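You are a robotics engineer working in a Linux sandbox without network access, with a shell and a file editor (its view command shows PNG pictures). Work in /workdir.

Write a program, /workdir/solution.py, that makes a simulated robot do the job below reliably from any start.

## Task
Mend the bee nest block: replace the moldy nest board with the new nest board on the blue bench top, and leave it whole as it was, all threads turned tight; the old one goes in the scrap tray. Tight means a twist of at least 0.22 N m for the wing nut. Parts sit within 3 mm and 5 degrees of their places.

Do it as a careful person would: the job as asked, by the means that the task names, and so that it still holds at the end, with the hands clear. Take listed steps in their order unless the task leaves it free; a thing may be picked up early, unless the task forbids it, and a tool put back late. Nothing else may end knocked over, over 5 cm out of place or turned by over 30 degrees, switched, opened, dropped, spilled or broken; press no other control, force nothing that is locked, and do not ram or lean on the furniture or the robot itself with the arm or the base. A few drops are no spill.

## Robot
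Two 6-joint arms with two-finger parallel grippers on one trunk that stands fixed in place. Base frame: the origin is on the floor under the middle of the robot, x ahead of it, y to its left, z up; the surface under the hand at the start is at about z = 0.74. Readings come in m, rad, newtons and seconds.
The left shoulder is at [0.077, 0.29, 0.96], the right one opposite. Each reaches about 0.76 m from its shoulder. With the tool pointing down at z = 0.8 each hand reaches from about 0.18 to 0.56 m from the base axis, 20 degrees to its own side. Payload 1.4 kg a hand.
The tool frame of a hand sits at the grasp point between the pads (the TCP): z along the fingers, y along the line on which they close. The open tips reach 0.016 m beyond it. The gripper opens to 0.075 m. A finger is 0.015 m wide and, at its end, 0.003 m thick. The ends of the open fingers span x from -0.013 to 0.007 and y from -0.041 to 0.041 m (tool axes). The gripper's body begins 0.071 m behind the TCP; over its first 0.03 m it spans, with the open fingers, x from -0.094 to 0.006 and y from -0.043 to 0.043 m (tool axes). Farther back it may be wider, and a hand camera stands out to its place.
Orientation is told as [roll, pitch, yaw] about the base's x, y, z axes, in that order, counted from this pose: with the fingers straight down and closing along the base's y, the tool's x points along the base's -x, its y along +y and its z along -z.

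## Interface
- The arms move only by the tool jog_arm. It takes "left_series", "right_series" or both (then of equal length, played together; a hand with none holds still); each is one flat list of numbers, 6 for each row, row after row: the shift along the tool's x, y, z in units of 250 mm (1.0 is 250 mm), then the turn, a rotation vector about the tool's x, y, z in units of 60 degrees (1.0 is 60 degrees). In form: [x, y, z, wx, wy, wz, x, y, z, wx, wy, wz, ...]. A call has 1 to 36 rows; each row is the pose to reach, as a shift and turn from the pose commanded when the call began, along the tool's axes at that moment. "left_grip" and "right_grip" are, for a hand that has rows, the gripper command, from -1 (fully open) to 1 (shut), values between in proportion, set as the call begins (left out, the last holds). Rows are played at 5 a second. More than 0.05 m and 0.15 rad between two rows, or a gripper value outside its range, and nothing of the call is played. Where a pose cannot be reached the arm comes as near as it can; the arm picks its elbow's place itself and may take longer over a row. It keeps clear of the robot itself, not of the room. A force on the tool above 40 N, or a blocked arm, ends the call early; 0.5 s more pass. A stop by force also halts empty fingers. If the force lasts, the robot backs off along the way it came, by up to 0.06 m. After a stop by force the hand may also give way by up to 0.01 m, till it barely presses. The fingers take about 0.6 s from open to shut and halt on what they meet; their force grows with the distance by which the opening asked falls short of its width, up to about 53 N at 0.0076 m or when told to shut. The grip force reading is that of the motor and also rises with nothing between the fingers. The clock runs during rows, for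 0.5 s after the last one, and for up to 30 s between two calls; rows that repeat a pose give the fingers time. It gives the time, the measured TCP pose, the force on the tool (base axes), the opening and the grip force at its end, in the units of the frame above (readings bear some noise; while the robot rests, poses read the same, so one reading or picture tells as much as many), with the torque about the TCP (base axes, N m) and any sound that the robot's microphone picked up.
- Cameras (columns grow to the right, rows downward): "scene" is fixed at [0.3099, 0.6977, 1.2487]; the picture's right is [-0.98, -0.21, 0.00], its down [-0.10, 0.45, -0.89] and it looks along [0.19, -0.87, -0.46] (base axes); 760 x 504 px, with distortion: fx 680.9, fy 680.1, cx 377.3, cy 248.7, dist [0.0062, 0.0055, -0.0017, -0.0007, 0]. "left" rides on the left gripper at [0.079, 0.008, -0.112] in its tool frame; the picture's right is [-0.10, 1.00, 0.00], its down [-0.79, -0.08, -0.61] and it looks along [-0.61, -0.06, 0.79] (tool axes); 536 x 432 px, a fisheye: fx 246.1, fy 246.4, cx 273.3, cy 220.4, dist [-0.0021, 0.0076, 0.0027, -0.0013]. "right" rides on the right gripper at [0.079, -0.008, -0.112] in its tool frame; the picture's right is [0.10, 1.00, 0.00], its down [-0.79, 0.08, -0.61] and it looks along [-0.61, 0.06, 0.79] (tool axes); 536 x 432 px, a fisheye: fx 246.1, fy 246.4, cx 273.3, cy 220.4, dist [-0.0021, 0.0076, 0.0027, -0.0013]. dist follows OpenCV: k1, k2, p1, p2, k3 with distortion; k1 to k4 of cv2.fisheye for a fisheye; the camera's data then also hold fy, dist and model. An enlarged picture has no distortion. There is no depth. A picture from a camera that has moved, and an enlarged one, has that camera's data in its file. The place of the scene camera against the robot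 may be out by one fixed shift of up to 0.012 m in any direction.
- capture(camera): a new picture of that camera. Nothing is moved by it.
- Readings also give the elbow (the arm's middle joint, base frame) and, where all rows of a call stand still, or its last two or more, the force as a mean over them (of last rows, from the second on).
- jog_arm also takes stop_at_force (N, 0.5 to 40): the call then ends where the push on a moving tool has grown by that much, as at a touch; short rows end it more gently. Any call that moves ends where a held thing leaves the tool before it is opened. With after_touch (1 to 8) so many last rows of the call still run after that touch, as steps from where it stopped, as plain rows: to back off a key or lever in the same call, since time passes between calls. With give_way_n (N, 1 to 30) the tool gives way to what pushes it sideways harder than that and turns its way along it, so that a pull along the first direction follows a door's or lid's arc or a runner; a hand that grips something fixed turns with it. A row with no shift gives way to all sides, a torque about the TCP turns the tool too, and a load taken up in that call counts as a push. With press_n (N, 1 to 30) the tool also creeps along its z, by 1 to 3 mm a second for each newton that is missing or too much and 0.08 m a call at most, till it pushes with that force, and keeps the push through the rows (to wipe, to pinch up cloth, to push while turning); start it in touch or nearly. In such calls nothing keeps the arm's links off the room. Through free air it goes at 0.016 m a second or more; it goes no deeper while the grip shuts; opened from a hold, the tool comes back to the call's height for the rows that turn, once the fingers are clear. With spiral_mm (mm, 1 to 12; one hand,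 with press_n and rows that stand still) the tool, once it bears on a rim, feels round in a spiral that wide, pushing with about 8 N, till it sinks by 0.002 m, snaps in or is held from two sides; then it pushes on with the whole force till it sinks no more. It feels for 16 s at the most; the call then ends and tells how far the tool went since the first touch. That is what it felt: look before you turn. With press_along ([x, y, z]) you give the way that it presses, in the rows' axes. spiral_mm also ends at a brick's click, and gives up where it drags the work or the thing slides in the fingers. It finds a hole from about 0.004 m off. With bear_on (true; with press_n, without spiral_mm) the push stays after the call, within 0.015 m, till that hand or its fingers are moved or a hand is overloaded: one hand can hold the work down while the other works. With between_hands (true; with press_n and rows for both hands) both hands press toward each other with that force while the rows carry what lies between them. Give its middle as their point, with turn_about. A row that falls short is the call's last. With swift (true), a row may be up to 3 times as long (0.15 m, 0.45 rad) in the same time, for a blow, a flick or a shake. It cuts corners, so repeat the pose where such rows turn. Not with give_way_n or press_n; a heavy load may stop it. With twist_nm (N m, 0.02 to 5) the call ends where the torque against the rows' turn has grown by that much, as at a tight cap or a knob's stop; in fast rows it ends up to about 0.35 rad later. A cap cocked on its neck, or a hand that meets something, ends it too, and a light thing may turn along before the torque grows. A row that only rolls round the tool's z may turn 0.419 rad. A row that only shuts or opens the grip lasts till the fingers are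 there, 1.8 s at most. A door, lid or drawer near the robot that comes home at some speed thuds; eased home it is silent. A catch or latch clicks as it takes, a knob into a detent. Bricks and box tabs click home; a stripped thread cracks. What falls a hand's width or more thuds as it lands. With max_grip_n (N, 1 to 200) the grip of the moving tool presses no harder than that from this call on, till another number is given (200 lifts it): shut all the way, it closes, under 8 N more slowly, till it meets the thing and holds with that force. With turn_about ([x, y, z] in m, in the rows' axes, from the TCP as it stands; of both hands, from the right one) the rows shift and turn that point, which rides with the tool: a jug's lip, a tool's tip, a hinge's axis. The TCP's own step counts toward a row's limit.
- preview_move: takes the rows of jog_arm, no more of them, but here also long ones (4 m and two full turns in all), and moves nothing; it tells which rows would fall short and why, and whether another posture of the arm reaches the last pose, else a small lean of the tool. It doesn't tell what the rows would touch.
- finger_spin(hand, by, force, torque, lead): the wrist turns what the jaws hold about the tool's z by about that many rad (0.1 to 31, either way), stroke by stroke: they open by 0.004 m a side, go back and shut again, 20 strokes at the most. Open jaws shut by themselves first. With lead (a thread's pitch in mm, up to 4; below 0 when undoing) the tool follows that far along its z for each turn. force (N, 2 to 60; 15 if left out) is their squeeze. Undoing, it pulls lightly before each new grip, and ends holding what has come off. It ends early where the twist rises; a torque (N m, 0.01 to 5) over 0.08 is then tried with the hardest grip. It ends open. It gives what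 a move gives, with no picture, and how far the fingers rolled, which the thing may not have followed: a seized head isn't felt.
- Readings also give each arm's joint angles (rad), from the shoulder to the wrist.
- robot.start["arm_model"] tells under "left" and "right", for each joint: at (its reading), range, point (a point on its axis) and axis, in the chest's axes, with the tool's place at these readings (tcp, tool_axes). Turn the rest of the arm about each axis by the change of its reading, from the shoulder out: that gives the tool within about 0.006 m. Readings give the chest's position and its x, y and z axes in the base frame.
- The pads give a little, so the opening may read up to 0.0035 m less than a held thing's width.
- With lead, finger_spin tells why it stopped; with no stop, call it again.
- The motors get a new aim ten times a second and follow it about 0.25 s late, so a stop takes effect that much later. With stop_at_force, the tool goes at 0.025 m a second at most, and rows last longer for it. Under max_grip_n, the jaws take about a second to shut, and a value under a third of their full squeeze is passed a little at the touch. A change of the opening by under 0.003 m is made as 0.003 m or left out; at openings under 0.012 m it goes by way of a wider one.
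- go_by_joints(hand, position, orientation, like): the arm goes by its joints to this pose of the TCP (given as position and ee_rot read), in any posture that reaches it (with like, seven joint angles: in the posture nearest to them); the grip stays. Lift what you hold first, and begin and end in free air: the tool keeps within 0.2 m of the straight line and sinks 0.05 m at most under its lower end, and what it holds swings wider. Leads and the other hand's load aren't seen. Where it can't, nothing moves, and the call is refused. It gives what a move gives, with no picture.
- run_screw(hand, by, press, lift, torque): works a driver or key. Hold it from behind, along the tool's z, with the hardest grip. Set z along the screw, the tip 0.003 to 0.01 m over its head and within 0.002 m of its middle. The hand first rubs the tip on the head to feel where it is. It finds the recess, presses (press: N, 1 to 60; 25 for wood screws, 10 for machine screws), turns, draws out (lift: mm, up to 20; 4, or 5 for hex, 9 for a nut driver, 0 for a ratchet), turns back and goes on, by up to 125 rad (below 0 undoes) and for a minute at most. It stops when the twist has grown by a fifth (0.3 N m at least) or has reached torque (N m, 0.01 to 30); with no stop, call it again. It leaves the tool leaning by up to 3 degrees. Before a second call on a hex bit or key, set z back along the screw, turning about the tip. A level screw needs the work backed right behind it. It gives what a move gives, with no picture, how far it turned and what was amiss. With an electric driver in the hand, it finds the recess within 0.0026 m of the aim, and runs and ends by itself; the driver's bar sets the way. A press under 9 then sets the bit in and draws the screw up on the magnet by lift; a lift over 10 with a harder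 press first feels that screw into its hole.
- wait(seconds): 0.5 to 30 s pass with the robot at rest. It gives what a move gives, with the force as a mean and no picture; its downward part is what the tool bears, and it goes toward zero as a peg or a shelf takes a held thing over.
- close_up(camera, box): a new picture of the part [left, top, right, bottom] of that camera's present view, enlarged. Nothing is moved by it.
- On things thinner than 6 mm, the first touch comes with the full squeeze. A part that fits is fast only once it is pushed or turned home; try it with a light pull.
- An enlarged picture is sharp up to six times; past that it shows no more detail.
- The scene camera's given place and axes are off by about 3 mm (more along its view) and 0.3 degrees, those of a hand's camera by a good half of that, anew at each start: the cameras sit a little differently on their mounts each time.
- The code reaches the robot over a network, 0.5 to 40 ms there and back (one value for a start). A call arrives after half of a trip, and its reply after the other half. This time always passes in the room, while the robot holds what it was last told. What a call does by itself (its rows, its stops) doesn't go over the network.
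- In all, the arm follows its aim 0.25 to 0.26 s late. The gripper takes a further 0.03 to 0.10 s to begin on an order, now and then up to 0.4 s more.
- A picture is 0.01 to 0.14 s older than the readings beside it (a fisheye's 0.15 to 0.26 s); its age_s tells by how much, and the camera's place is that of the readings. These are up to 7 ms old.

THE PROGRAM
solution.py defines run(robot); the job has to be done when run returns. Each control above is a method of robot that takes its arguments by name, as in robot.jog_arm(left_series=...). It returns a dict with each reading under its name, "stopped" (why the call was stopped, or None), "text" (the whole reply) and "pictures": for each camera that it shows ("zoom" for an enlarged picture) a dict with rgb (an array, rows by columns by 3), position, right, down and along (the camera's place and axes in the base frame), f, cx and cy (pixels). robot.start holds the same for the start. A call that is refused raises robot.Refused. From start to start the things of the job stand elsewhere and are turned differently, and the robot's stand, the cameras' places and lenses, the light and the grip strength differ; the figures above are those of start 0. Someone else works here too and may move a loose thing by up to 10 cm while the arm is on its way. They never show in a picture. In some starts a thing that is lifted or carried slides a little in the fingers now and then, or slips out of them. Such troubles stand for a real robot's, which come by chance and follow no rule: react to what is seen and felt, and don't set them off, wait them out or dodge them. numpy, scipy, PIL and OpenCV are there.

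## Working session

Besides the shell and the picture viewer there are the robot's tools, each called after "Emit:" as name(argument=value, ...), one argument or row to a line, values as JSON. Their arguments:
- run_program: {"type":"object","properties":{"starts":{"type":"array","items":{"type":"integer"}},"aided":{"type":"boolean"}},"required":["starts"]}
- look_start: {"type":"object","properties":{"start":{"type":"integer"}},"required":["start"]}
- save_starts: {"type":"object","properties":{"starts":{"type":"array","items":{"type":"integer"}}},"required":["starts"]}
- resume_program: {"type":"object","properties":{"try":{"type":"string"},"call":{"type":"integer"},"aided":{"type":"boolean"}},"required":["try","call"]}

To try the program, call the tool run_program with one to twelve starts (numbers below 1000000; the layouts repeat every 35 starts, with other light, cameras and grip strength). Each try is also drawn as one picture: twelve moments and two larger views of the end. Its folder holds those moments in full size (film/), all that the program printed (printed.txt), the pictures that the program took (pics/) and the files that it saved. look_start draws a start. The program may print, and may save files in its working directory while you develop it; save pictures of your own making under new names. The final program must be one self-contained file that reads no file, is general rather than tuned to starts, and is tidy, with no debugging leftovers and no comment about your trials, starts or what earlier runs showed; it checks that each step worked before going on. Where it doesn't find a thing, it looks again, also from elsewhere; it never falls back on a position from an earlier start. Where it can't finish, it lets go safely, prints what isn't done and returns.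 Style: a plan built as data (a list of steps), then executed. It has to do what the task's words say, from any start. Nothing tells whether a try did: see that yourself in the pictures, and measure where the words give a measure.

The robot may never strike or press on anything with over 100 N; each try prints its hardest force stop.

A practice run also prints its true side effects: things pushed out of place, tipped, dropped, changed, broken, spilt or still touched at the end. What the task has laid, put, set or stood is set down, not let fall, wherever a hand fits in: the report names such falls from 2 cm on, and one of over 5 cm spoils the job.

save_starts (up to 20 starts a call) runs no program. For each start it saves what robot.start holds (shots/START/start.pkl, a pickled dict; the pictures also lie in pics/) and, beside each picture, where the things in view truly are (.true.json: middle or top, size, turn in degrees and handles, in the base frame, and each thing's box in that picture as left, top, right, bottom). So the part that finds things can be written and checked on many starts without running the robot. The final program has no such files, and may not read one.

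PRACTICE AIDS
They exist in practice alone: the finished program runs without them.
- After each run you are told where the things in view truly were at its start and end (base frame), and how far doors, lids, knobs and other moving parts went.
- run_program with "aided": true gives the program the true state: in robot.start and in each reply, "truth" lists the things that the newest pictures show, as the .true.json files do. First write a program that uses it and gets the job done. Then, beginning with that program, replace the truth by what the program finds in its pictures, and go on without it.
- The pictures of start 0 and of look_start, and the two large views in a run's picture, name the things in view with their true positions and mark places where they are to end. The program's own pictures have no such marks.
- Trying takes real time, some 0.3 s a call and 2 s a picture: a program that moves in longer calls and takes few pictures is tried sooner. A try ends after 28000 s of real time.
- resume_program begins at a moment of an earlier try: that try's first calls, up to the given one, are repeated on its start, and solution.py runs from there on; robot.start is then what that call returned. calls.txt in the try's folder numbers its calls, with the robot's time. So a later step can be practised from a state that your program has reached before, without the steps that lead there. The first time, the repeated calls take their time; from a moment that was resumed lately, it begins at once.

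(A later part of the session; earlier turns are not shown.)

```bash
cd /workdir/dev; cat src/a_*.py src/b_*.py src/c_*.py
```

```text
"""Mend the bee nest block: swap its moldy board for the new one and bolt it up again."""
import itertools

import cv2
import numpy as np
from scipy import linalg, ndimage
from scipy.spatial import ConvexHull
from scipy.spatial.transform import Rotation

MM = 0.001
DEG = np.pi / 180

BENCH_Z = 0.74
FOOT = np.array([190, 100, 22]) * MM
BOARD = np.array([150, 58, 15]) * MM
ROOF = np.array([160, 58, 16]) * MM
TRAY = np.array([215, 125, 22]) * MM
NUT = np.array([34, 13, 19]) * MM
SIZES = {"foot": FOOT, "board": BOARD, "roof": ROOF, "tray": TRAY, "nut": NUT, "toppled": NUT[[2, 0, 1]]}
TRAY_FLOOR = 4 * MM
BOARD_COUNT = 5
RIBS = np.array([[-29, -25.5], [-17.75, -14.25], [-6.5, 6.5], [14.25, 17.75], [25.5, 29]]) * MM
GROOVE_FLOOR = 7 * MM
ROD_X = 58 * MM
ROD_TOP = 129 * MM
HOLE_RADIUS = 3.3 * MM
SEAT = FOOT[2] + BOARD_COUNT * BOARD[2] + ROOF[2]
HUB_RADIUS = 6.5 * MM
HUB_HEIGHT = 9 * MM
WING = np.array([[5, 1], [10.9, 3], [16.95, 11], [16.95, 17.1], [13.8, 19.1], [8.85, 17.2], [5.25, 9]]) * MM
WING_THICKNESS = 3.1 * MM
PITCH = 1 * MM
THREAD_LENGTH = 6 * MM
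FULL_OPENING = 75 * MM
BLOCK_WEIGHT = 5.0


class Trouble(Exception):
    """A step did not work."""


# ---------------------------------------------------------------- poses (4 x 4 matrices)

inv = np.linalg.inv


def pose(position=(0, 0, 0), turn=(0, 0, 0)):
    """The pose with this position and this rotation vector or rotation matrix."""
    T = np.eye(4)
    T[:3, :3] = turn if np.ndim(turn) == 2 else Rotation.from_rotvec(turn).as_matrix()
    T[:3, 3] = position
    return T


def nudge(six):
    return pose(six[:3], six[3:])


def as_six(T):
    """Position and rotation vector of a pose, or of each of several."""
    return np.concatenate([T[..., :3, 3], Rotation.from_matrix(T[..., :3, :3]).as_rotvec()], -1)


def twist(T, goal):
    """The shift and the turn, in base axes, that lead from a pose to another."""
    turn = Rotation.from_matrix(goal[..., :3, :3] @ T[..., :3, :3].swapaxes(-1, -2)).as_rotvec()
    return np.concatenate([goal[..., :3, 3] - T[..., :3, 3], turn], -1)


def level(x, y, z, yaw):
    return pose((x, y, z), (0, 0, yaw))


def raised(T, dz):
    return pose((0, 0, dz)) @ T


def turned(T, yaw):
    return T @ level(0, 0, 0, yaw)


def both_ways(T):
    return np.stack([T, turned(T, np.pi)], -3).reshape(-1, 4, 4)


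def distance(A, B):
    return np.linalg.norm(A[..., :3, 3] - B[..., :3, 3], axis=-1)


def yaw_of(T):
    return np.arctan2(T[1, 0], T[0, 0])


def tilt_of(T):
    return np.arccos(np.clip(T[2, 2], -1, 1))


def wrap(angle, period=2 * np.pi):
    return (angle + period / 2) % period - period / 2


def carry(T, points):
    return np.asarray(points) @ T[..., :3, :3].swapaxes(-1, -2) + T[..., None, :3, 3]


def unit(v):
    return v / np.linalg.norm(v, axis=-1, keepdims=True)


def corners(low, high):
    return np.array(list(itertools.product(*zip(low, high))))


def box(size):
    """The corners of a box that stands on the origin."""
    return corners(size * [-0.5, -0.5, 0], size * [0.5, 0.5, 1])


def lattice(*axes):
    return np.stack(np.meshgrid(*axes, indexing="ij"), -1)


def gap_to_box(points, T, size):
    """How far points are outside a box that stands on a pose."""
    out = np.abs(carry(inv(T), points) - size * [0, 0, 0.5]) - size / 2
    return np.linalg.norm(out.clip(0), axis=-1) + out.max(-1).clip(None, 0)


# ---------------------------------------------------------------- shapes

class Shape:
    """Points on a thing's edges, and the convex solids that it is made of.

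    A row of `marks` holds a point, the edge's direction there and, where it is
    known, the direction toward the brighter side. A solid is a list of planes.
    """

    def __init__(self, marks=(), solids=()):
        self.marks = np.reshape(marks, (-1, 3, 3))
        self.solids = list(solids)

    def __add__(self, other):
        return Shape(np.concatenate([self.marks, other.marks]), self.solids + other.solids)

    def at(self, T):
        marks = self.marks @ T[:3, :3].T
        marks[:, 0] += T[:3, 3]
        return Shape(marks, [planes @ inv(T) for planes in self.solids])

    def blank(self, margin=0.0):
        """The same solids, grown by the margin, as something that only hides."""
        return Shape(solids=[planes - [0, 0, 0, margin] for planes in self.solids])

    def hides(self, points, eye):
        hidden = np.zeros(len(points), bool)
        for planes in self.solids:
            outside = points @ planes[:, :3].T + planes[:, 3] + 0.15 * MM
            rate = (eye - points) @ planes[:, :3].T + 1e-12
            enter = np.where(rate < 0, -outside / rate, 0).max(1)
            leave = np.where(rate > 0, -outside / rate, 1).min(1)
            hidden |= np.maximum(enter, 0) < np.minimum(leave, 1)
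        return hidden

    def seen_from(self, eye):
        return self.marks[~self.hides(self.marks[:, 0], eye)]


def solid(points):
    return Shape(solids=[np.unique(ConvexHull(points).equations.round(9), axis=0)])


def line(a, b, step, bright=(0, 0, 0)):
    a, b = np.array(a, float), np.array(b, float)
    n = max(1, round(np.linalg.norm(b - a) / step))
    return Shape([[a + (b - a) * (k + 0.5) / n, unit(b - a), bright] for k in range(n)])


def circle(centre, radius, count, bright=0):
    rays = [np.array([np.cos(a), np.sin(a), 0]) for a in np.arange(count) * 2 * np.pi / count]
    return Shape([[centre + radius * r, (-r[1], r[0], 0), bright * r] for r in rays])


def total(shapes):
    return sum(shapes, Shape())


def cuboid(size, step=4 * MM):
    points = box(size)
    edges = [line(a, b, step) for a, b in itertools.combinations(points, 2) if (a != b).sum() == 1]
    return total(edges) + solid(points)


def holes(height):
    return total(circle((x, 0, height), HOLE_RADIUS, 12, 1) for x in (-ROD_X, ROD_X))


def board_shape():
    x, y, z = BOARD * [0.5, 0.5, 1]
    shape = holes(z) + solid(corners((-x, -y, 0), (x, y, GROOVE_FLOOR + MM)))
    for a, b in RIBS:
        shape += solid(corners((-x, a, 0), (x, b, z)))
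        for side, inward in ((a, 1), (b, -1)):
            outer = abs(side) > y - MM
            shape += line((-x, side, z), (x, side, z), (4 if outer else 9) * MM, (0, 0 if outer else inward, 0))
        shape += total(line((end, a, z), (end, b, z), 1.8 * MM) for end in (-x, x))
    for s in (-1, 1):
        shape += line((-x, s * y, 0), (x, s * y, 0), 6 * MM) + line((s * x, -y, 0), (s * x, y, 0), 4 * MM)
    return shape


def nut_shape():
    rim = circle((0, 0, HUB_HEIGHT), HUB_RADIUS, 32)
    shape = rim + circle((0, 0, HUB_HEIGHT), HOLE_RADIUS, 20) + circle((0, 0, 0), HUB_RADIUS, 10)
    shape += solid(np.vstack([rim.marks[::2, 0], rim.marks[::2, 0] * [1, 1, 0]]))
    for end in (-1, 1):
        faces = [[(end * x, side * WING_THICKNESS / 2, z) for x, z in WING] for side in (-1, 1)]
        shape += solid(faces[0] + faces[1])
        shape += total(line(a, b, 1.3 * MM) for face in faces for a, b in zip(face[1:], face[2:]))
        shape += total(line(a, b, 1.3 * MM) for a, b in list(zip(*faces))[2:])
    return shape


def tray_shape():
    x, y, z = TRAY * [0.5, 0.5, 1]
    r = 12 * MM
    sides = [line((r - x, s * y, z), (x - r, s * y, z), 5 * MM) + line((s * x, r - y, z), (s * x, y - r, z), 5 * MM)
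             for s in (-1, 1)]
    return total(sides)


RODS = total(solid(corners((x - 3 * MM, -3 * MM, 0), (x + 3 * MM, 3 * MM, ROD_TOP))) for x in (-ROD_X, ROD_X))
ON_SIDE = turned(pose((NUT[2] / 2, 0, HUB_RADIUS), (0, -90 * DEG, 0)), 90 * DEG)
SHAPES = {"foot": cuboid(FOOT) + RODS, "board": board_shape(), "roof": cuboid(ROOF) + holes(ROOF[2]),
          "tray": tray_shape(), "nut": nut_shape(), "toppled": nut_shape().at(ON_SIDE)}
BULK = {**SHAPES, "board": solid(box(BOARD))}


def fingertip_outline(side):
    """The outline that the hand's camera sees of a fully open finger."""
    def spot(x, out, z):
        return np.array([x * MM, side * (FULL_OPENING / 2 + out * MM), z * MM])

    knee, heel = spot(7.8, 6.1, -13), spot(-5.9, 0, 14.8)
    return (line(spot(7.8, 1.25, 14.8), knee, 2 * MM, (0, side, 0))
            + line(knee, spot(7.8, 17.2, -40), 2 * MM, (0, side, 0))
            + line(spot(5, 0, 14.8), heel, 1.5 * MM, (0, 0, 1))
            + line(heel, spot(-28.1, 0, -15), 2 * MM, (-1, 0, 0)))


def finger(side, opening):
    """The corners of a finger in the tool frame."""
    points = [(7, 0, 16), (-4, 0, 16), (7, 3, 16), (-4, 3, 16), (9, 0, -71), (-80, 0, -71),
              (9, 26, -60), (-80, 26, -60), (9, 26, -71), (-80, 0, -60)]
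    return (np.array(points) * MM + [0, opening / 2, 0]) * [1, side, 1]


def hand_shape(opening):
    body = corners(np.array([-94, -50, -200]) * MM, np.array([8, 50, -58]) * MM)
    return solid(finger(-1, opening)) + solid(finger(1, opening)) + solid(body)


def hand_points(opening):
    """Points all over the underside of the hand: fingers, body, wrist and camera."""
    tip, root = lattice([7, 1, -5], [0, 3], [16]), lattice([9, -35, -80], [0, 26], [-60])
    one = np.linspace(tip, root, 5).reshape(-1, 3) + [0, opening / 2 / MM, 0]
    body = lattice(np.linspace(-94, 8, 5), np.linspace(-50, 50, 5), [-62]).reshape(-1, 3)
    wrist = lattice([-100, -45, 10], [-50, 0, 50], [-130, -220]).reshape(-1, 3)
    camera = 30 * unit(lattice([-1, 0, 1], [-1, 0, 1], [0.1, 1.2]).reshape(-1, 3)) + [85, 0, -118]
    return np.vstack([one, one * [1, -1, 1], body, wrist, camera]) * MM

# ---------------------------------------------------------------- pictures

class Picture:
    def __init__(self, data):
        self.rgb = cv2.GaussianBlur(np.asarray(data["rgb"], np.float32), (0, 0), 0.7)
        self.focal = np.array([data["f"], data.get("fy", data["f"])])
        self.centre = np.array([data["cx"], data["cy"]]) - 0.5
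        self.fisheye = data["dist"] if data.get("model") == "fisheye" else None
        axes = np.array([data["right"], data["down"], data["along"]]).T
        self.told_pose = pose(data["position"], Rotation.from_matrix(axes).as_matrix())

    def project(self, points):
        """The pixels of points that are given in the camera's frame."""
        if self.fisheye is None:
            flat = points[..., :2] / np.maximum(points[..., 2:], MM)
        else:
            radius = np.linalg.norm(points[..., :2], axis=-1, keepdims=True) + 1e-12
            angle = np.arctan2(radius, points[..., 2:])
            bent = angle * np.polyval([*self.fisheye[::-1], 1], np.minimum(angle, 1.3) ** 2)
            flat = points[..., :2] * bent / radius
        return flat * self.focal + self.centre

    def covers(self, pixels, margin=4):
        size = np.array(self.rgb.shape[1::-1])
        inside = ((pixels > margin) & (pixels < size - 1 - margin)).all(-1)
        if self.fisheye is not None:
            inside &= np.linalg.norm((pixels - self.centre) / self.focal, axis=-1) < 1.04
        return inside

    def colours(self, pixels):
        return cv2.remap(self.rgb, pixels.astype(np.float32), None, cv2.INTER_LINEAR,
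                         borderMode=cv2.BORDER_REPLICATE)


class Edges:
    """What a picture shows across the visible edges of a shape, with the shape at a given pose."""

    STEP = 0.5

    def __init__(self, picture, shape, T):
        marks = shape.seen_from(inv(T)[:3, 3])
        marks = marks[picture.covers(picture.project(carry(T, marks[:, 0])))]
        if len(marks) < 12:
            raise Trouble("the thing is out of view")
        points = marks[:, 0]
        self.picture = picture
        self.pixels = picture.project(carry(T, points))
        slope = np.stack([picture.project(carry(T, points + 1e-5 * axis)) - self.pixels for axis in np.eye(3)], 2) / 1e-5
        self.along = unit(np.einsum("nij,nj->ni", slope, marks[:, 1]) + 1e-9)
        self.across = self.along[:, ::-1] * [1, -1]
        pull = np.einsum("ni,nij->nj", self.across, slope)
        self.sign = np.sign((pull * marks[:, 2]).sum(1))
        self.jacobian = np.hstack([pull, np.cross(points, pull)])

    def steps(self, reach):
        """The step in colour at offsets up to `reach` px across each edge, and its contrast from 0 to 1."""
        offsets = np.arange(-reach - 1, reach + 1.1, self.STEP)
        spots = self.pixels[:, None] + offsets[:, None] * self.across[:, None]
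        profile = np.mean([self.picture.colours(spots + s * self.along[:, None]) for s in (-1, 0, 1)], 0)
        change = profile[:, 2:] - profile[:, :-2]
        step = np.linalg.norm(change, axis=2)
        step[change.sum(2) * self.sign[:, None] < 0] = 0
        relative = (step / (profile[:, 1:-1].mean(2) + 40)) ** 2
        return offsets[1:-1], step, relative / (relative + 0.07 ** 2)

    def nearest(self, window):
        """The offset and the contrast of the likeliest edge near each mark."""
        offsets, step, contrast = self.steps(np.ceil(2 * window))
        peak = (step[:, 1:-1] >= step[:, :-2]) & (step[:, 1:-1] > step[:, 2:])
        merit = peak * np.sqrt(step[:, 1:-1]) * contrast[:, 1:-1] * np.exp(-0.5 * (offsets[1:-1] / window) ** 2)
        n, k = np.arange(len(merit)), merit.argmax(1) + 1
        a, b, c = step[n, k - 1], step[n, k], step[n, k + 1]
        shift = np.clip(0.5 * (a - c) / np.minimum(a - 2 * b + c, -1e-6), -1, 1)
        return offsets[k] + shift * self.STEP, contrast[n, k] * peak[n, k - 1]


def search_pose(picture, shape, T, spread):
    """Anneal a swarm of poses around T; the best ones, no two alike."""
    edges = Edges(picture, shape, T)
    reach = np.linalg.norm(edges.jacobian * spread, axis=1).mean()
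    offsets, step, contrast = edges.steps(np.ceil(3.5 * reach + 3))
    contrast = (contrast * (step >= ndimage.maximum_filter1d(step, 3, axis=1))).astype(np.float32)
    first = np.arange(len(contrast)) * len(offsets)
    random = np.random.default_rng(0)
    swarm, scale = np.zeros((1, 6)), 1.0
    while True:
        width = max(0.22 * reach * scale, 0.9)
        kernel = np.exp(-0.5 * (np.arange(-round(6 * width), round(6 * width) + 1) * Edges.STEP / width) ** 2)
        field = ndimage.grey_dilation(contrast, structure=kernel[None] - 1).clip(0)
        born = swarm[random.integers(len(swarm), size=5000)] + random.normal(size=(5000, 6)) * spread * scale
        swarm = np.vstack([swarm, born])
        shifts = (swarm @ edges.jacobian.T).astype(np.float32)
        cells = np.rint((shifts - offsets[0]) / Edges.STEP).clip(0, len(offsets) - 1).astype(int)
        score = field.ravel()[cells + first].mean(1) - 0.002 * ((swarm / spread) ** 2).sum(1)
        best = np.argsort(-score)[:120]
        swarm, shifts = swarm[best], shifts[best]
        if reach * scale < 2:
            break
        scale *= 0.5
    chosen = []
    for k in range(len(swarm)):
        if len(chosen) < 3 and all(np.std(shifts[k] - shifts[j]) > 2.5 for j in chosen):
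            chosen.append(k)
    return [T @ nudge(swarm[k]) for k in chosen]


class Fit:
    """A shape's pose in the camera's frame, drawn onto the edges of a picture.

    Its quality is the share of edges found, lengthwise or crosswise, whichever is less.
    """

    def __init__(self, picture, shape, T, guess, spread):
        prior = np.diag(1 / (2 * spread) ** 2)
        for window in (4, 3, 2, 1.5, 1.2):
            edges = Edges(picture, shape, T)
            offset, contrast = edges.nearest(window)
            back, move = as_six(inv(T) @ guess), np.zeros(6)
            for _ in range(4):
                miss = offset - edges.jacobian @ move
                weighted = edges.jacobian.T * (contrast / (1 + (miss / (0.4 * window)) ** 2))
                information = weighted @ edges.jacobian + prior
                move = np.linalg.solve(information, weighted @ offset + prior @ back)
            T = T @ nudge(move)
        self.pose, self.edges = T, edges
        self.covariance = inv(information)
        self.hits = contrast * np.exp(-0.5 * miss ** 2)
        shares = unit(edges.jacobian[:, :2] + 1e-9) ** 2
        self.quality = (self.hits @ shares / (shares.sum(0) + 1)).min()


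def fit_shape(picture, shape, guess, spread):
    """The best fit near a guessed pose, whose error is `spread` (x, y, z, and the turn about each)."""
    try:
        fits = [Fit(picture, shape, T, guess, spread) for T in search_pose(picture, shape, guess, spread)]
    except Trouble:
        return None
    return max(fits, key=lambda fit: fit.quality)


# ---------------------------------------------------------------- kinematics

TOOL_DOWN = np.diag([-1.0, 1.0, -1.0])


class Chain:
    """The six joints of an arm. All methods take one posture or pose, or several."""

    def __init__(self, start, side):
        model = start["arm_model"][side]
        moving = [k for k, (low, high) in enumerate(model["range"]) if high > low]
        chest = pose(start["chest position"])
        self.at = np.array(model["at"])[moving]
        self.range = np.array(model["range"])[moving].T
        self.points = carry(chest, np.array(model["point"])[moving])
        self.axes = unit(np.array(model["axis"])[moving])
        self.tool = chest @ pose(model["tcp"], Rotation.from_matrix(np.transpose(model["tool_axes"])).as_matrix())
        self.screws = np.zeros((6, 4, 4))
        self.screws[:, :3, :3] = np.cross(np.eye(3), self.axes[:, None])
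        self.screws[:, :3, 3] = np.cross(self.points, self.axes)

    def _walk(self, q):
        T, axes, points = np.broadcast_to(np.eye(4), q.shape[:-1] + (4, 4)), [], []
        for k, screw in enumerate(self.screws):
            axes.append(T[..., :3, :3] @ self.axes[k])
            points.append(T[..., :3, :3] @ self.points[k] + T[..., :3, 3])
            angle = (q[..., k] - self.at[k])[..., None, None]
            T = T @ (np.eye(4) + np.sin(angle) * screw + (1 - np.cos(angle)) * (screw @ screw))
        T, axes, points = T @ self.tool, np.stack(axes, -2), np.stack(points, -2)
        return T, np.concatenate([np.cross(axes, T[..., None, :3, 3] - points), axes], -1).swapaxes(-1, -2)

    def forward(self, q):
        return self._walk(np.asarray(q))[0]

    def jacobian(self, q):
        return self._walk(np.asarray(q))[1]

    def bearing(self, T):
        """The direction from the shoulder's upright axis to a pose."""
        return np.arctan2(T[..., 1, 3] - self.points[0, 1], T[..., 0, 3] - self.points[0, 0])

    def inverse(self, goal):
        """The elbow-up posture at a pose; NaN where the arm is too short."""
        count, goal = np.shape(goal)[:-2], np.reshape(goal, (-1, 4, 4))
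        swing = wrap(self.bearing(goal) - self.bearing(self.tool))
        heading = np.arctan2(-goal[..., 0, 1], goal[..., 1, 1]) - np.arctan2(-self.tool[0, 1], self.tool[1, 1])
        q = np.tile(self.at, (len(goal), 1))
        q[..., 0] += swing * np.sign(self.axes[0, 2])
        q[..., 5] += (heading - swing) * np.sign(self.axes[5, 2])
        for _ in range(16):
            T, J = self._walk(q)
            miss = twist(T, goal)
            if np.abs(miss).max() < 1e-6:
                break
            Jt = J.swapaxes(-1, -2)
            step = np.linalg.solve(Jt @ J + 1e-5 * np.eye(6), Jt @ miss[..., None])[..., 0]
            q += step / np.maximum(1, np.abs(step).max(-1, keepdims=True) / 0.4)
        q[..., 5] = wrap(q[..., 5])
        q[np.abs(miss).max(-1) > 1e-4] = np.nan
        return q.reshape(count + (6,))

    def approach(self, q, goal, tolerance, freedom, load=np.eye(4)):
        """The posture near q that best trades the distance of the tool's load from a pose against each joint's turn."""
        T, J = self._walk(np.asarray(q))
        J[:3] += np.cross(J[3:].T, (T @ load - T)[:3, 3]).T
        for_goal, miss = J / tolerance[:, None], twist(T @ load, goal) / tolerance
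        return q + np.linalg.solve(for_goal.T @ for_goal + np.diag(freedom ** -2.0), for_goal.T @ miss)

    def slack(self, q, offsets):
        """How far, in rad, a posture is from the ends of the joints and from a straight elbow."""
        ends = np.minimum(q - offsets - self.range[0], self.range[1] - q + offsets).min(-1)
        return np.nan_to_num(np.minimum(ends, 0.5 * (q[..., 2] - 0.3)), nan=-1)
```

```bash
cd /workdir/dev; cat src/d_*.py src/e_*.py
```

```text
# ---------------------------------------------------------------- what is known, and how well

class Belief:
    """A Kalman filter over the errors of both arms and the places of the things."""

    def __init__(self):
        self.mean = np.zeros(0)
        self.covariance = np.zeros((0, 0))

    def add(self, mean, sigma):
        self.mean = np.append(self.mean, mean)
        self.covariance = linalg.block_diag(self.covariance, np.diag(np.square(sigma)))
        return np.arange(len(self.mean) - len(mean), len(self.mean))

    def copy(self, source, target):
        """Make some entries a copy of others, so that later news about the arms corrects both."""
        order = np.arange(len(self.mean))
        order[target] = source
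        self.mean, self.covariance = self.mean[order], self.covariance[np.ix_(order, order)]

    def loosen(self, index, sigma):
        self.covariance[index, index] += np.square(sigma)

    def fade(self, index, keep, sigma):
        """Keep only a share of what is known about these entries."""
        self.mean[index] *= keep
        self.covariance[index] *= keep[:, None]
        self.covariance[:, index] *= keep
        self.loosen(index, sigma * np.sqrt(1 - keep ** 2))

    def linearise(self, index, function, x):
        """A function of some entries at x: its value, its slope and its covariance."""
        value = function(x)
        slope = np.transpose([function(x + 1e-6 * axis) - value for axis in np.eye(len(x))]) / 1e-6
        return value, slope, slope @ self.covariance[np.ix_(index, index)] @ slope.T

    def update(self, index, residual, noise):
        """Draw residual(entries) toward zero, unless that would be too great a surprise."""
        mean = self.mean
        for _ in range(3):
            miss, slope, spread = self.linearise(index, residual, mean[index])
            news = slope @ (mean - self.mean)[index] - miss
            gain = self.covariance[:, index] @ slope.T @ inv(spread + noise)
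            mean = self.mean + gain @ news
        self.surprise = news @ inv(spread + noise) @ news
        if self.surprise > 45:
            return False
        self.mean = mean
        self.covariance = self.covariance - gain @ (spread + noise) @ gain.T
        return True


# ---------------------------------------------------------------- moving an arm

FRICTION = np.array([5, 13.5, 7.5, 6, 7, 6]) * 1e-3
SAG = np.array([0, 0, -3, 0, 0, 0]) * 1e-3
PLAY = np.array([2.7, 1.5, 1.3, 1.2, 1.7, 1.1]) * 1e-3
BEND, WOBBLE = 2.5e-3, 1.3e-3
STIFFNESS = np.array([80, 80, 80, 10, 10, 10])
FAST, STEADY, SLOW, CREEP = 36 * MM, 22 * MM, 8 * MM, 3 * MM
BLOCKED = 8 * MM
TOUCH, UP = np.zeros(3), np.array([0, 0, 1.0])


def six(shift, turn):
    return np.repeat([shift, turn], 3)


def eased(rows):
    """Shares of a path, one for each row, that start and end gently."""
    count = int(np.ceil(rows)) + 2
    k = np.arange(1, count + 1)
    pace = np.minimum(np.minimum(k, k[::-1]), 3)
    return np.cumsum(pace) / pace.sum()


def strides(poses):
    """The lengths of the steps between poses; a turn counts as it shows a sixth of a metre away."""
    steps = twist(poses[:-1], poses[1:]).reshape(-1, 2, 3)
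    return (np.linalg.norm(steps, axis=2) / [1, 6]).max(1)


class Arm:
    """An arm, moved by true poses: its joints' offsets, play and friction are learnt and allowed for."""

    def __init__(self, robot, side, belief):
        self.robot, self.side, self.belief = robot, side, belief
        self.sign = 1 if side == "left" else -1
        self.chain = Chain(robot.start, side)
        self.offsets = belief.add(np.zeros(6), np.full(6, 0.03))
        self.bend = belief.add(np.zeros(6), np.full(6, BEND))
        self.wobble = belief.add(np.zeros(6), np.full(6, WOBBLE))
        self.play = belief.add(PLAY, 0.3 * PLAY)
        self.mount = belief.add(np.zeros(6), six(2 * MM, 0.003))
        self.errors = np.concatenate([self.offsets, self.bend, self.wobble, self.play, self.mount])
        self.friction, self.sag, self.lag = FRICTION.copy(), SAG.copy(), np.zeros(6)
        self.motors, self.command = self.chain.at, None
        self.fingers_found = self.calibrated = False
        self.read(robot.start)
        self.whole_view = Picture(robot.start["pictures"][side])
        self.told_mount = inv(self.chain.forward(self.motors)) @ self.whole_view.told_pose

    def read(self, reply):
        """Take in a reply; the joint angles and the pose each make up for the other's rounding."""
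        turn = Rotation.from_euler("xyz", reply[self.side + "_ee_rot"]).as_matrix() @ TOOL_DOWN
        told = pose(reply[self.side + "_position"], turn)
        angles = np.delete(reply[self.side + "_joint angles"], 2)
        self.pass_through(self.chain.approach(angles, told, six(0.18 * MM, 7e-4), np.full(6, 6e-4)))
        self.opening = reply[self.side + "_width"]
        self.twist = reply[self.side + "_wrist_torque"][2]

    def pass_through(self, motors):
        """Each link trails its motor within the gear's play, and grows less well known as it turns."""
        gone = motors - self.motors
        self.lag = np.clip(self.lag + gone / PLAY, -1, 1)
        self.belief.fade(self.bend, np.exp(-np.abs(gone) / 0.8), BEND)
        self.belief.fade(self.wobble, np.exp(-np.abs(gone) / 0.02), WOBBLE)
        self.motors = motors

    def joints(self, errors=None):
        errors = self.belief.mean[self.errors] if errors is None else errors
        offsets, bend, wobble, play, _ = errors.reshape(5, 6)
        return self.motors + offsets + bend + wobble - play * self.lag

    def pose(self):
        return self.chain.forward(self.joints())

    def camera(self, errors=None):
        errors = self.belief.mean[self.errors] if errors is None else errors
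        return self.chain.forward(self.joints(errors)) @ self.told_mount @ nudge(errors[-6:])

    def slack(self, poses):
        return self.chain.slack(self.chain.inverse(poses), self.belief.mean[self.offsets])

    def sees(self, points):
        return self.whole_view.covers(self.whole_view.project(carry(inv(self.camera()), points)))

    def view(self, picture, motors):
        """A whole picture that was taken at these motor angles, placed by all that is known of the arm by now."""
        tool = self.chain.forward(motors + self.belief.mean[self.offsets])
        return View(picture, tool @ self.told_mount @ nudge(self.belief.mean[self.mount]),
                    hand_shape(FULL_OPENING).blank(2 * MM).at(tool))

    def photo(self, points=None, margin=12):
        """The camera's whole view, or a close-up of these points."""
        if points is None:
            return Picture(self.robot.capture(camera=self.side)["pictures"][self.side])
        size = np.array(self.whole_view.rgb.shape[1::-1])
        pixels = self.whole_view.project(carry(inv(self.camera()), points)).clip(0, size)
        low, high = pixels.min(0) - margin, pixels.max(0) + margin
        span = np.clip((high - low).max(), 110, 330)
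        corner = np.clip((low + high - span) / 2, 0, size - span)
        reply = self.robot.close_up(camera=self.side, box=[int(v) for v in (*corner, *(corner + span))])
        return Picture(reply["pictures"]["zoom"])

    def find_fingers(self):
        """Learn from the open fingers' outline how the camera sits on the hand."""
        picture = self.photo(carry(self.pose(), corners((-0.03, -0.06, -0.04), (0.008, 0.06, 0.016))), 4)
        outline = fingertip_outline(1) + fingertip_outline(-1)
        fit = fit_shape(picture, outline, inv(self.told_mount), six(2 * MM, 0.003))
        return fit is not None and fit.quality > 0.5 and self.belief.update(
            self.mount, lambda x: as_six(inv(self.told_mount @ nudge(x) @ fit.pose)),
            fit.covariance + np.diag(six(0.3 * MM, 0.003) ** 2))

    def anchor(self):
        """Make the pose that is read the commanded one."""
        motors = np.clip(self.motors, *(self.chain.range + [[0.003], [-0.003]]))
        T = self.chain.forward(motors)
        turn = Rotation.from_matrix(T[:3, :3] @ TOOL_DOWN).as_euler("xyz")
        self.read(self.robot.go_by_joints(hand=self.side, position=T[:3, 3].tolist(), orientation=turn.tolist(),
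                                          like=np.insert(motors, 2, 0).tolist()))
        self.command = motors

    def send(self, commands, via=(), **options):
        """Play joint commands as rows of jog_arm; False if they ended at the twist that was asked for."""
        for first in range(0, len(commands), 36):
            if self.command is None:
                self.anchor()
            batch = np.clip(commands[first:first + 36], *(self.chain.range + [[0.003], [-0.003]]))
            rows = as_six(inv(self.chain.forward(self.command)) @ self.chain.forward(batch))
            for before, row in zip(rows[:, 3:], rows[1:, 3:]):
                if before @ row < -4:
                    row -= 2 * np.pi * unit(row)
            steps = np.linalg.norm(np.diff(rows, axis=0, prepend=0).reshape(-1, 2, 3), axis=2)
            swift = {"swift": True} if (steps > [0.049, 0.147]).any() else {}
            series = (rows / six(0.25, 60 * DEG)).ravel().tolist()
            self.reply = self.robot.jog_arm(**{self.side + "_series": series}, **swift, **options)
            self.command = batch[-1]
            if self.reply["stopped"] or "out of reach" in self.reply["text"]:
                self.read(self.reply)
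                self.command = None
                if "torque" in (self.reply["stopped"] or "") and "twist_nm" in options:
                    return False
                raise Trouble(f"the {self.side} arm stopped short: {self.reply['stopped'] or 'out of reach'}")
        for motors in via:
            self.pass_through(motors)
        self.read(self.reply)
        return True

    def ways(self, path):
        """The direction in which each joint runs at each posture of a path; 0 for one that stays."""
        ways, farthest, since = np.zeros_like(path), self.joints(), np.zeros(6, int)
        for k, posture in enumerate(path):
            for j, gone in enumerate(posture - farthest):
                onward, clear = gone * ways[k, j] > 0, abs(gone) > 1e-3
                if clear and not onward:
                    ways[since[j]:, j] = np.sign(gone)
                if clear or onward:
                    farthest[j], since[j] = posture[j], k + 1
        return ways

    def follow(self, path, rest=2, push=None, **options):
        """Run through true postures.

        In contact, `push` is the force (base axes) to press with beyond what the path itself causes.
        """
        if np.isnan(path).any():
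            raise Trouble(f"the {self.side} arm cannot reach there")
        path = np.vstack([path] + [path[-1]] * rest)
        ways, before = self.ways(path), self.motors
        motors = before + path - self.joints() + (ways - self.lag) * np.abs(ways) * self.belief.mean[self.play]
        commands = motors + self.sag + ways * self.friction
        if push is not None:
            commands += np.einsum("nij,i->nj", self.chain.jacobian(path)[:, :3], push) / STIFFNESS
        if not self.send(commands, motors[:-2 - rest], **options):
            return False
        if push is None:
            short = np.clip(motors[-1] - self.motors, -0.008, 0.008) * (np.abs(self.motors - before) > 0.003)
            self.sag += 0.13 * short
            self.friction = np.clip(self.friction + 0.13 * short * ways[-1], 0.4 * FRICTION, 1.6 * FRICTION)
        return True

    def line(self, goal, pace=SLOW, **options):
        """Move the tool straight to a pose."""
        start = self.pose()
        way = as_six(inv(start) @ goal)
        shares = eased(strides(np.array([start, goal]))[0] / pace)
        return self.follow(self.chain.inverse([start @ nudge(way * share) for share in shares]), **options)

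    def run_along(self, trail, pace, **options):
        """Move along a close sequence of postures."""
        gone = np.append(0, np.cumsum(strides(self.chain.forward(trail)) + 1e-9))
        marks = eased(gone[-1] / pace) * gone[-1]
        return self.follow(np.transpose([np.interp(marks, gone, angles) for angles in trail.T]), **options)

    def settle(self, goal, tolerance, **options):
        """Move on toward a pose, asking a little less each time; False if something keeps the tool from it."""
        for k in range(6):
            if distance(self.pose(), goal) < tolerance * (1 + 0.25 * k):
                break
            self.line(goal, **options)
            if distance(self.pose(), goal) > BLOCKED:
                return False
        return distance(self.pose(), goal) < 3 * tolerance

    def relax(self):
        """Stay here, with no push left in the joints."""
        self.send(np.array([self.motors + self.sag] * 2))

    def grip(self, opening):
        self.send(np.array([self.motors + self.sag] * 4), **{self.side + "_grip": 1 - 2 * opening / FULL_OPENING})

    def dipped(self, depth):
        """The posture with the tool lowered by the shoulder alone, which is the truest way down."""
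        q = self.joints()
        q[1] -= depth / self.chain.jacobian(q)[2, 1]
        return q

    def dip(self, depth):
        self.follow(np.linspace(self.joints(), self.dipped(depth), 4)[1:], push=TOUCH)


# ---------------------------------------------------------------- the bench from above

CELL = 4 * MM
GRID = lattice(np.arange(0.08, 0.84, CELL), np.arange(-0.64, 0.64, CELL), [BENCH_Z])[:, :, 0]
HUES = {"roof": 18 * DEG, "board": 56 * DEG, "foot": 56 * DEG, "tray": 78 * DEG}


def on_grid(field, points):
    """The values of a map at these points."""
    cells = np.rint((points[..., :2] - GRID[0, 0, :2]) / CELL).astype(int).clip(0, np.array(field.shape) - 1)
    return field[cells[..., 0], cells[..., 1]]


def tones(colours):
    """Redness, yellowness and brightness, as logarithms."""
    r, g, b = np.moveaxis(np.log(colours + 4), -1, 0)
    return np.stack([r - g, g - b, g], -1)


def likeness(tone, hue, small):
    """From 0 to 1, how well the tones of a map match a hue or, with none, stand out.

    A large thing has to stand out from the bench, a small one from whatever is round it.
    """
    if hue is None:
        around = ndimage.median_filter(np.nan_to_num(tone), (11, 11, 1)) * [small, small, 1]
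        return np.clip(np.linalg.norm((tone - around) / [0.1, 0.1, 0.15], axis=2) - 1, 0, 1)
    strength = np.linalg.norm(tone[..., :2], axis=2)
    off = np.abs(np.arctan2(tone[..., 1], tone[..., 0]) - hue)
    return np.clip((13 * DEG - off) / (5 * DEG), 0, 1) * np.clip((strength - 0.22) / 0.1, 0, 1)


class View:
    """A whole picture of a hand's camera, laid out over the bench, which is the bluest wide thing in it."""

    def __init__(self, picture, camera, hand):
        self.picture, self.camera, self.hand = picture, camera, hand
        self.bench = np.zeros(3)
        middle = np.linalg.norm(GRID[..., :2] - carry(camera, [(0, 0, 0.4)])[0, :2], axis=2) < 0.3
        sample = self.plane(0)[middle]
        sample = sample[np.isfinite(sample[:, 0])]
        warmth = sample[:, :2].sum(1)
        self.bench = np.median(sample[warmth <= np.percentile(warmth, 20)], 0)
        for _ in range(3):
            self.bench = np.median(sample[np.linalg.norm(sample[:, :2] - self.bench[:2], axis=1) < 0.07], 0)

    def plane(self, height, cover=Shape()):
        """The tones at this height over each cell, against those of the bench; NaN where unseen."""
        points = GRID + [0, 0, height]
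        pixels = self.picture.project(carry(inv(self.camera), points))
        seen = self.picture.covers(pixels)
        seen[seen] = ~(self.hand + cover).hides(points[seen], self.camera[:3, 3])
        return np.where(seen[..., None], tones(self.picture.colours(pixels)) - self.bench, np.nan)

    def candidates(self, size, hue, height, cover):
        """Where on the bench a rectangle of this size and hue shows best at this height, the best first."""
        like = likeness(self.plane(height, cover), hue, size.max() < 50 * MM)
        span = np.arange(-36, 37) * CELL
        patch = lattice(span, span, [0.0])[:, :, 0]
        yaws, scores = np.arange(0, 180, 5) * DEG, []
        for yaw in yaws:
            gap = gap_to_box(patch, level(0, 0, -0.5, yaw), np.append(size[:2], 1))
            inside, around = gap < 0, (gap > 3 * MM) & (gap < 20 * MM)
            scores.append(cv2.filter2D(np.nan_to_num(like, nan=0.35), -1, inside / inside.sum())
                          - cv2.filter2D(np.nan_to_num(like, nan=0.1), -1, around / around.sum()))
        score, yaw = np.max(scores, 0), yaws[np.argmax(scores, 0)]
        peaks = np.argwhere((score == ndimage.maximum_filter(score, int(size[0] / CELL / 2) + 5)) & (score > 0.33))
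        return [level(*GRID[cell], yaw[cell]) for cell in sorted(map(tuple, peaks), key=lambda cell: -score[cell])]

    def tops(self):
        """The cells that show nothing but the blue top, and those that show that or the grey one beside it."""
        tone = self.plane(0)
        blue = (np.linalg.norm(tone[..., :2], axis=2) < 0.11) & (tone[..., 2] > -0.9) & (tone[..., 2] < 0.35)
        grey = (np.linalg.norm(tone[..., :2] - 0.12, axis=2) < 0.06) & (tone[..., 2] > -0.5) & (tone[..., 2] < 0.3)
        return ndimage.median_filter(blue, 3), ndimage.median_filter(blue | grey, 3)


class Map:
    """Where the bench is bare, and how high whatever else stands on it can be."""

    STOREY = 20 * MM

    def __init__(self, views, things):
        self.bare, seen = np.zeros((2, *GRID.shape[:2]), bool)
        filled = np.ones(GRID.shape[:2] + (16,), bool)
        for thing in things:
            self.bare |= gap_to_box(GRID, level(*thing.pose()[:2, 3], 0, yaw_of(thing.pose())),
                                    np.append(thing.size[:2], 1)) < 10 * MM
        known = total(solid(thing.corners()) for thing in things).blank(8 * MM)
        for view in views:
            eye, (blue, plain) = view.camera[:3, 3], view.tops()
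            self.bare |= blue
            seen |= plain
            explained = plain | known.hides(GRID.reshape(-1, 3), eye).reshape(plain.shape)
            for k in range(12):
                behind = eye + (GRID - eye) / (1 - k * self.STOREY / (eye[2] - BENCH_Z))
                filled[..., k] &= ~on_grid(explained, behind)
        regions, _ = ndimage.label(ndimage.binary_opening(self.bare, iterations=2))
        self.bare = regions == np.bincount(regions.ravel())[1:].argmax() + 1
        filled &= np.cumsum(self.bare | ndimage.binary_opening(seen, iterations=6), axis=0)[..., None] > 0
        filled = ndimage.binary_opening(np.logical_and.accumulate(filled, axis=2), np.ones((3, 3, 1)))
        self.room = ndimage.distance_transform_edt(self.bare) * CELL
        spacing = (CELL, CELL, self.STOREY)
        self.gaps = (ndimage.distance_transform_edt(~filled, spacing) - ndimage.distance_transform_edt(filled, spacing))

    def gap(self, points):
        """How far points are from whatever else stands on the bench."""
        storey = (points[..., 2] - BENCH_Z) / self.STOREY - 0.5
        cells = [*np.moveaxis((points[..., :2] - GRID[0, 0, :2]) / CELL, -1, 0), storey]
        return ndimage.map_coordinates(self.gaps, cells, order=1, mode="nearest") + (storey - 15).clip(0) * self.STOREY
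```

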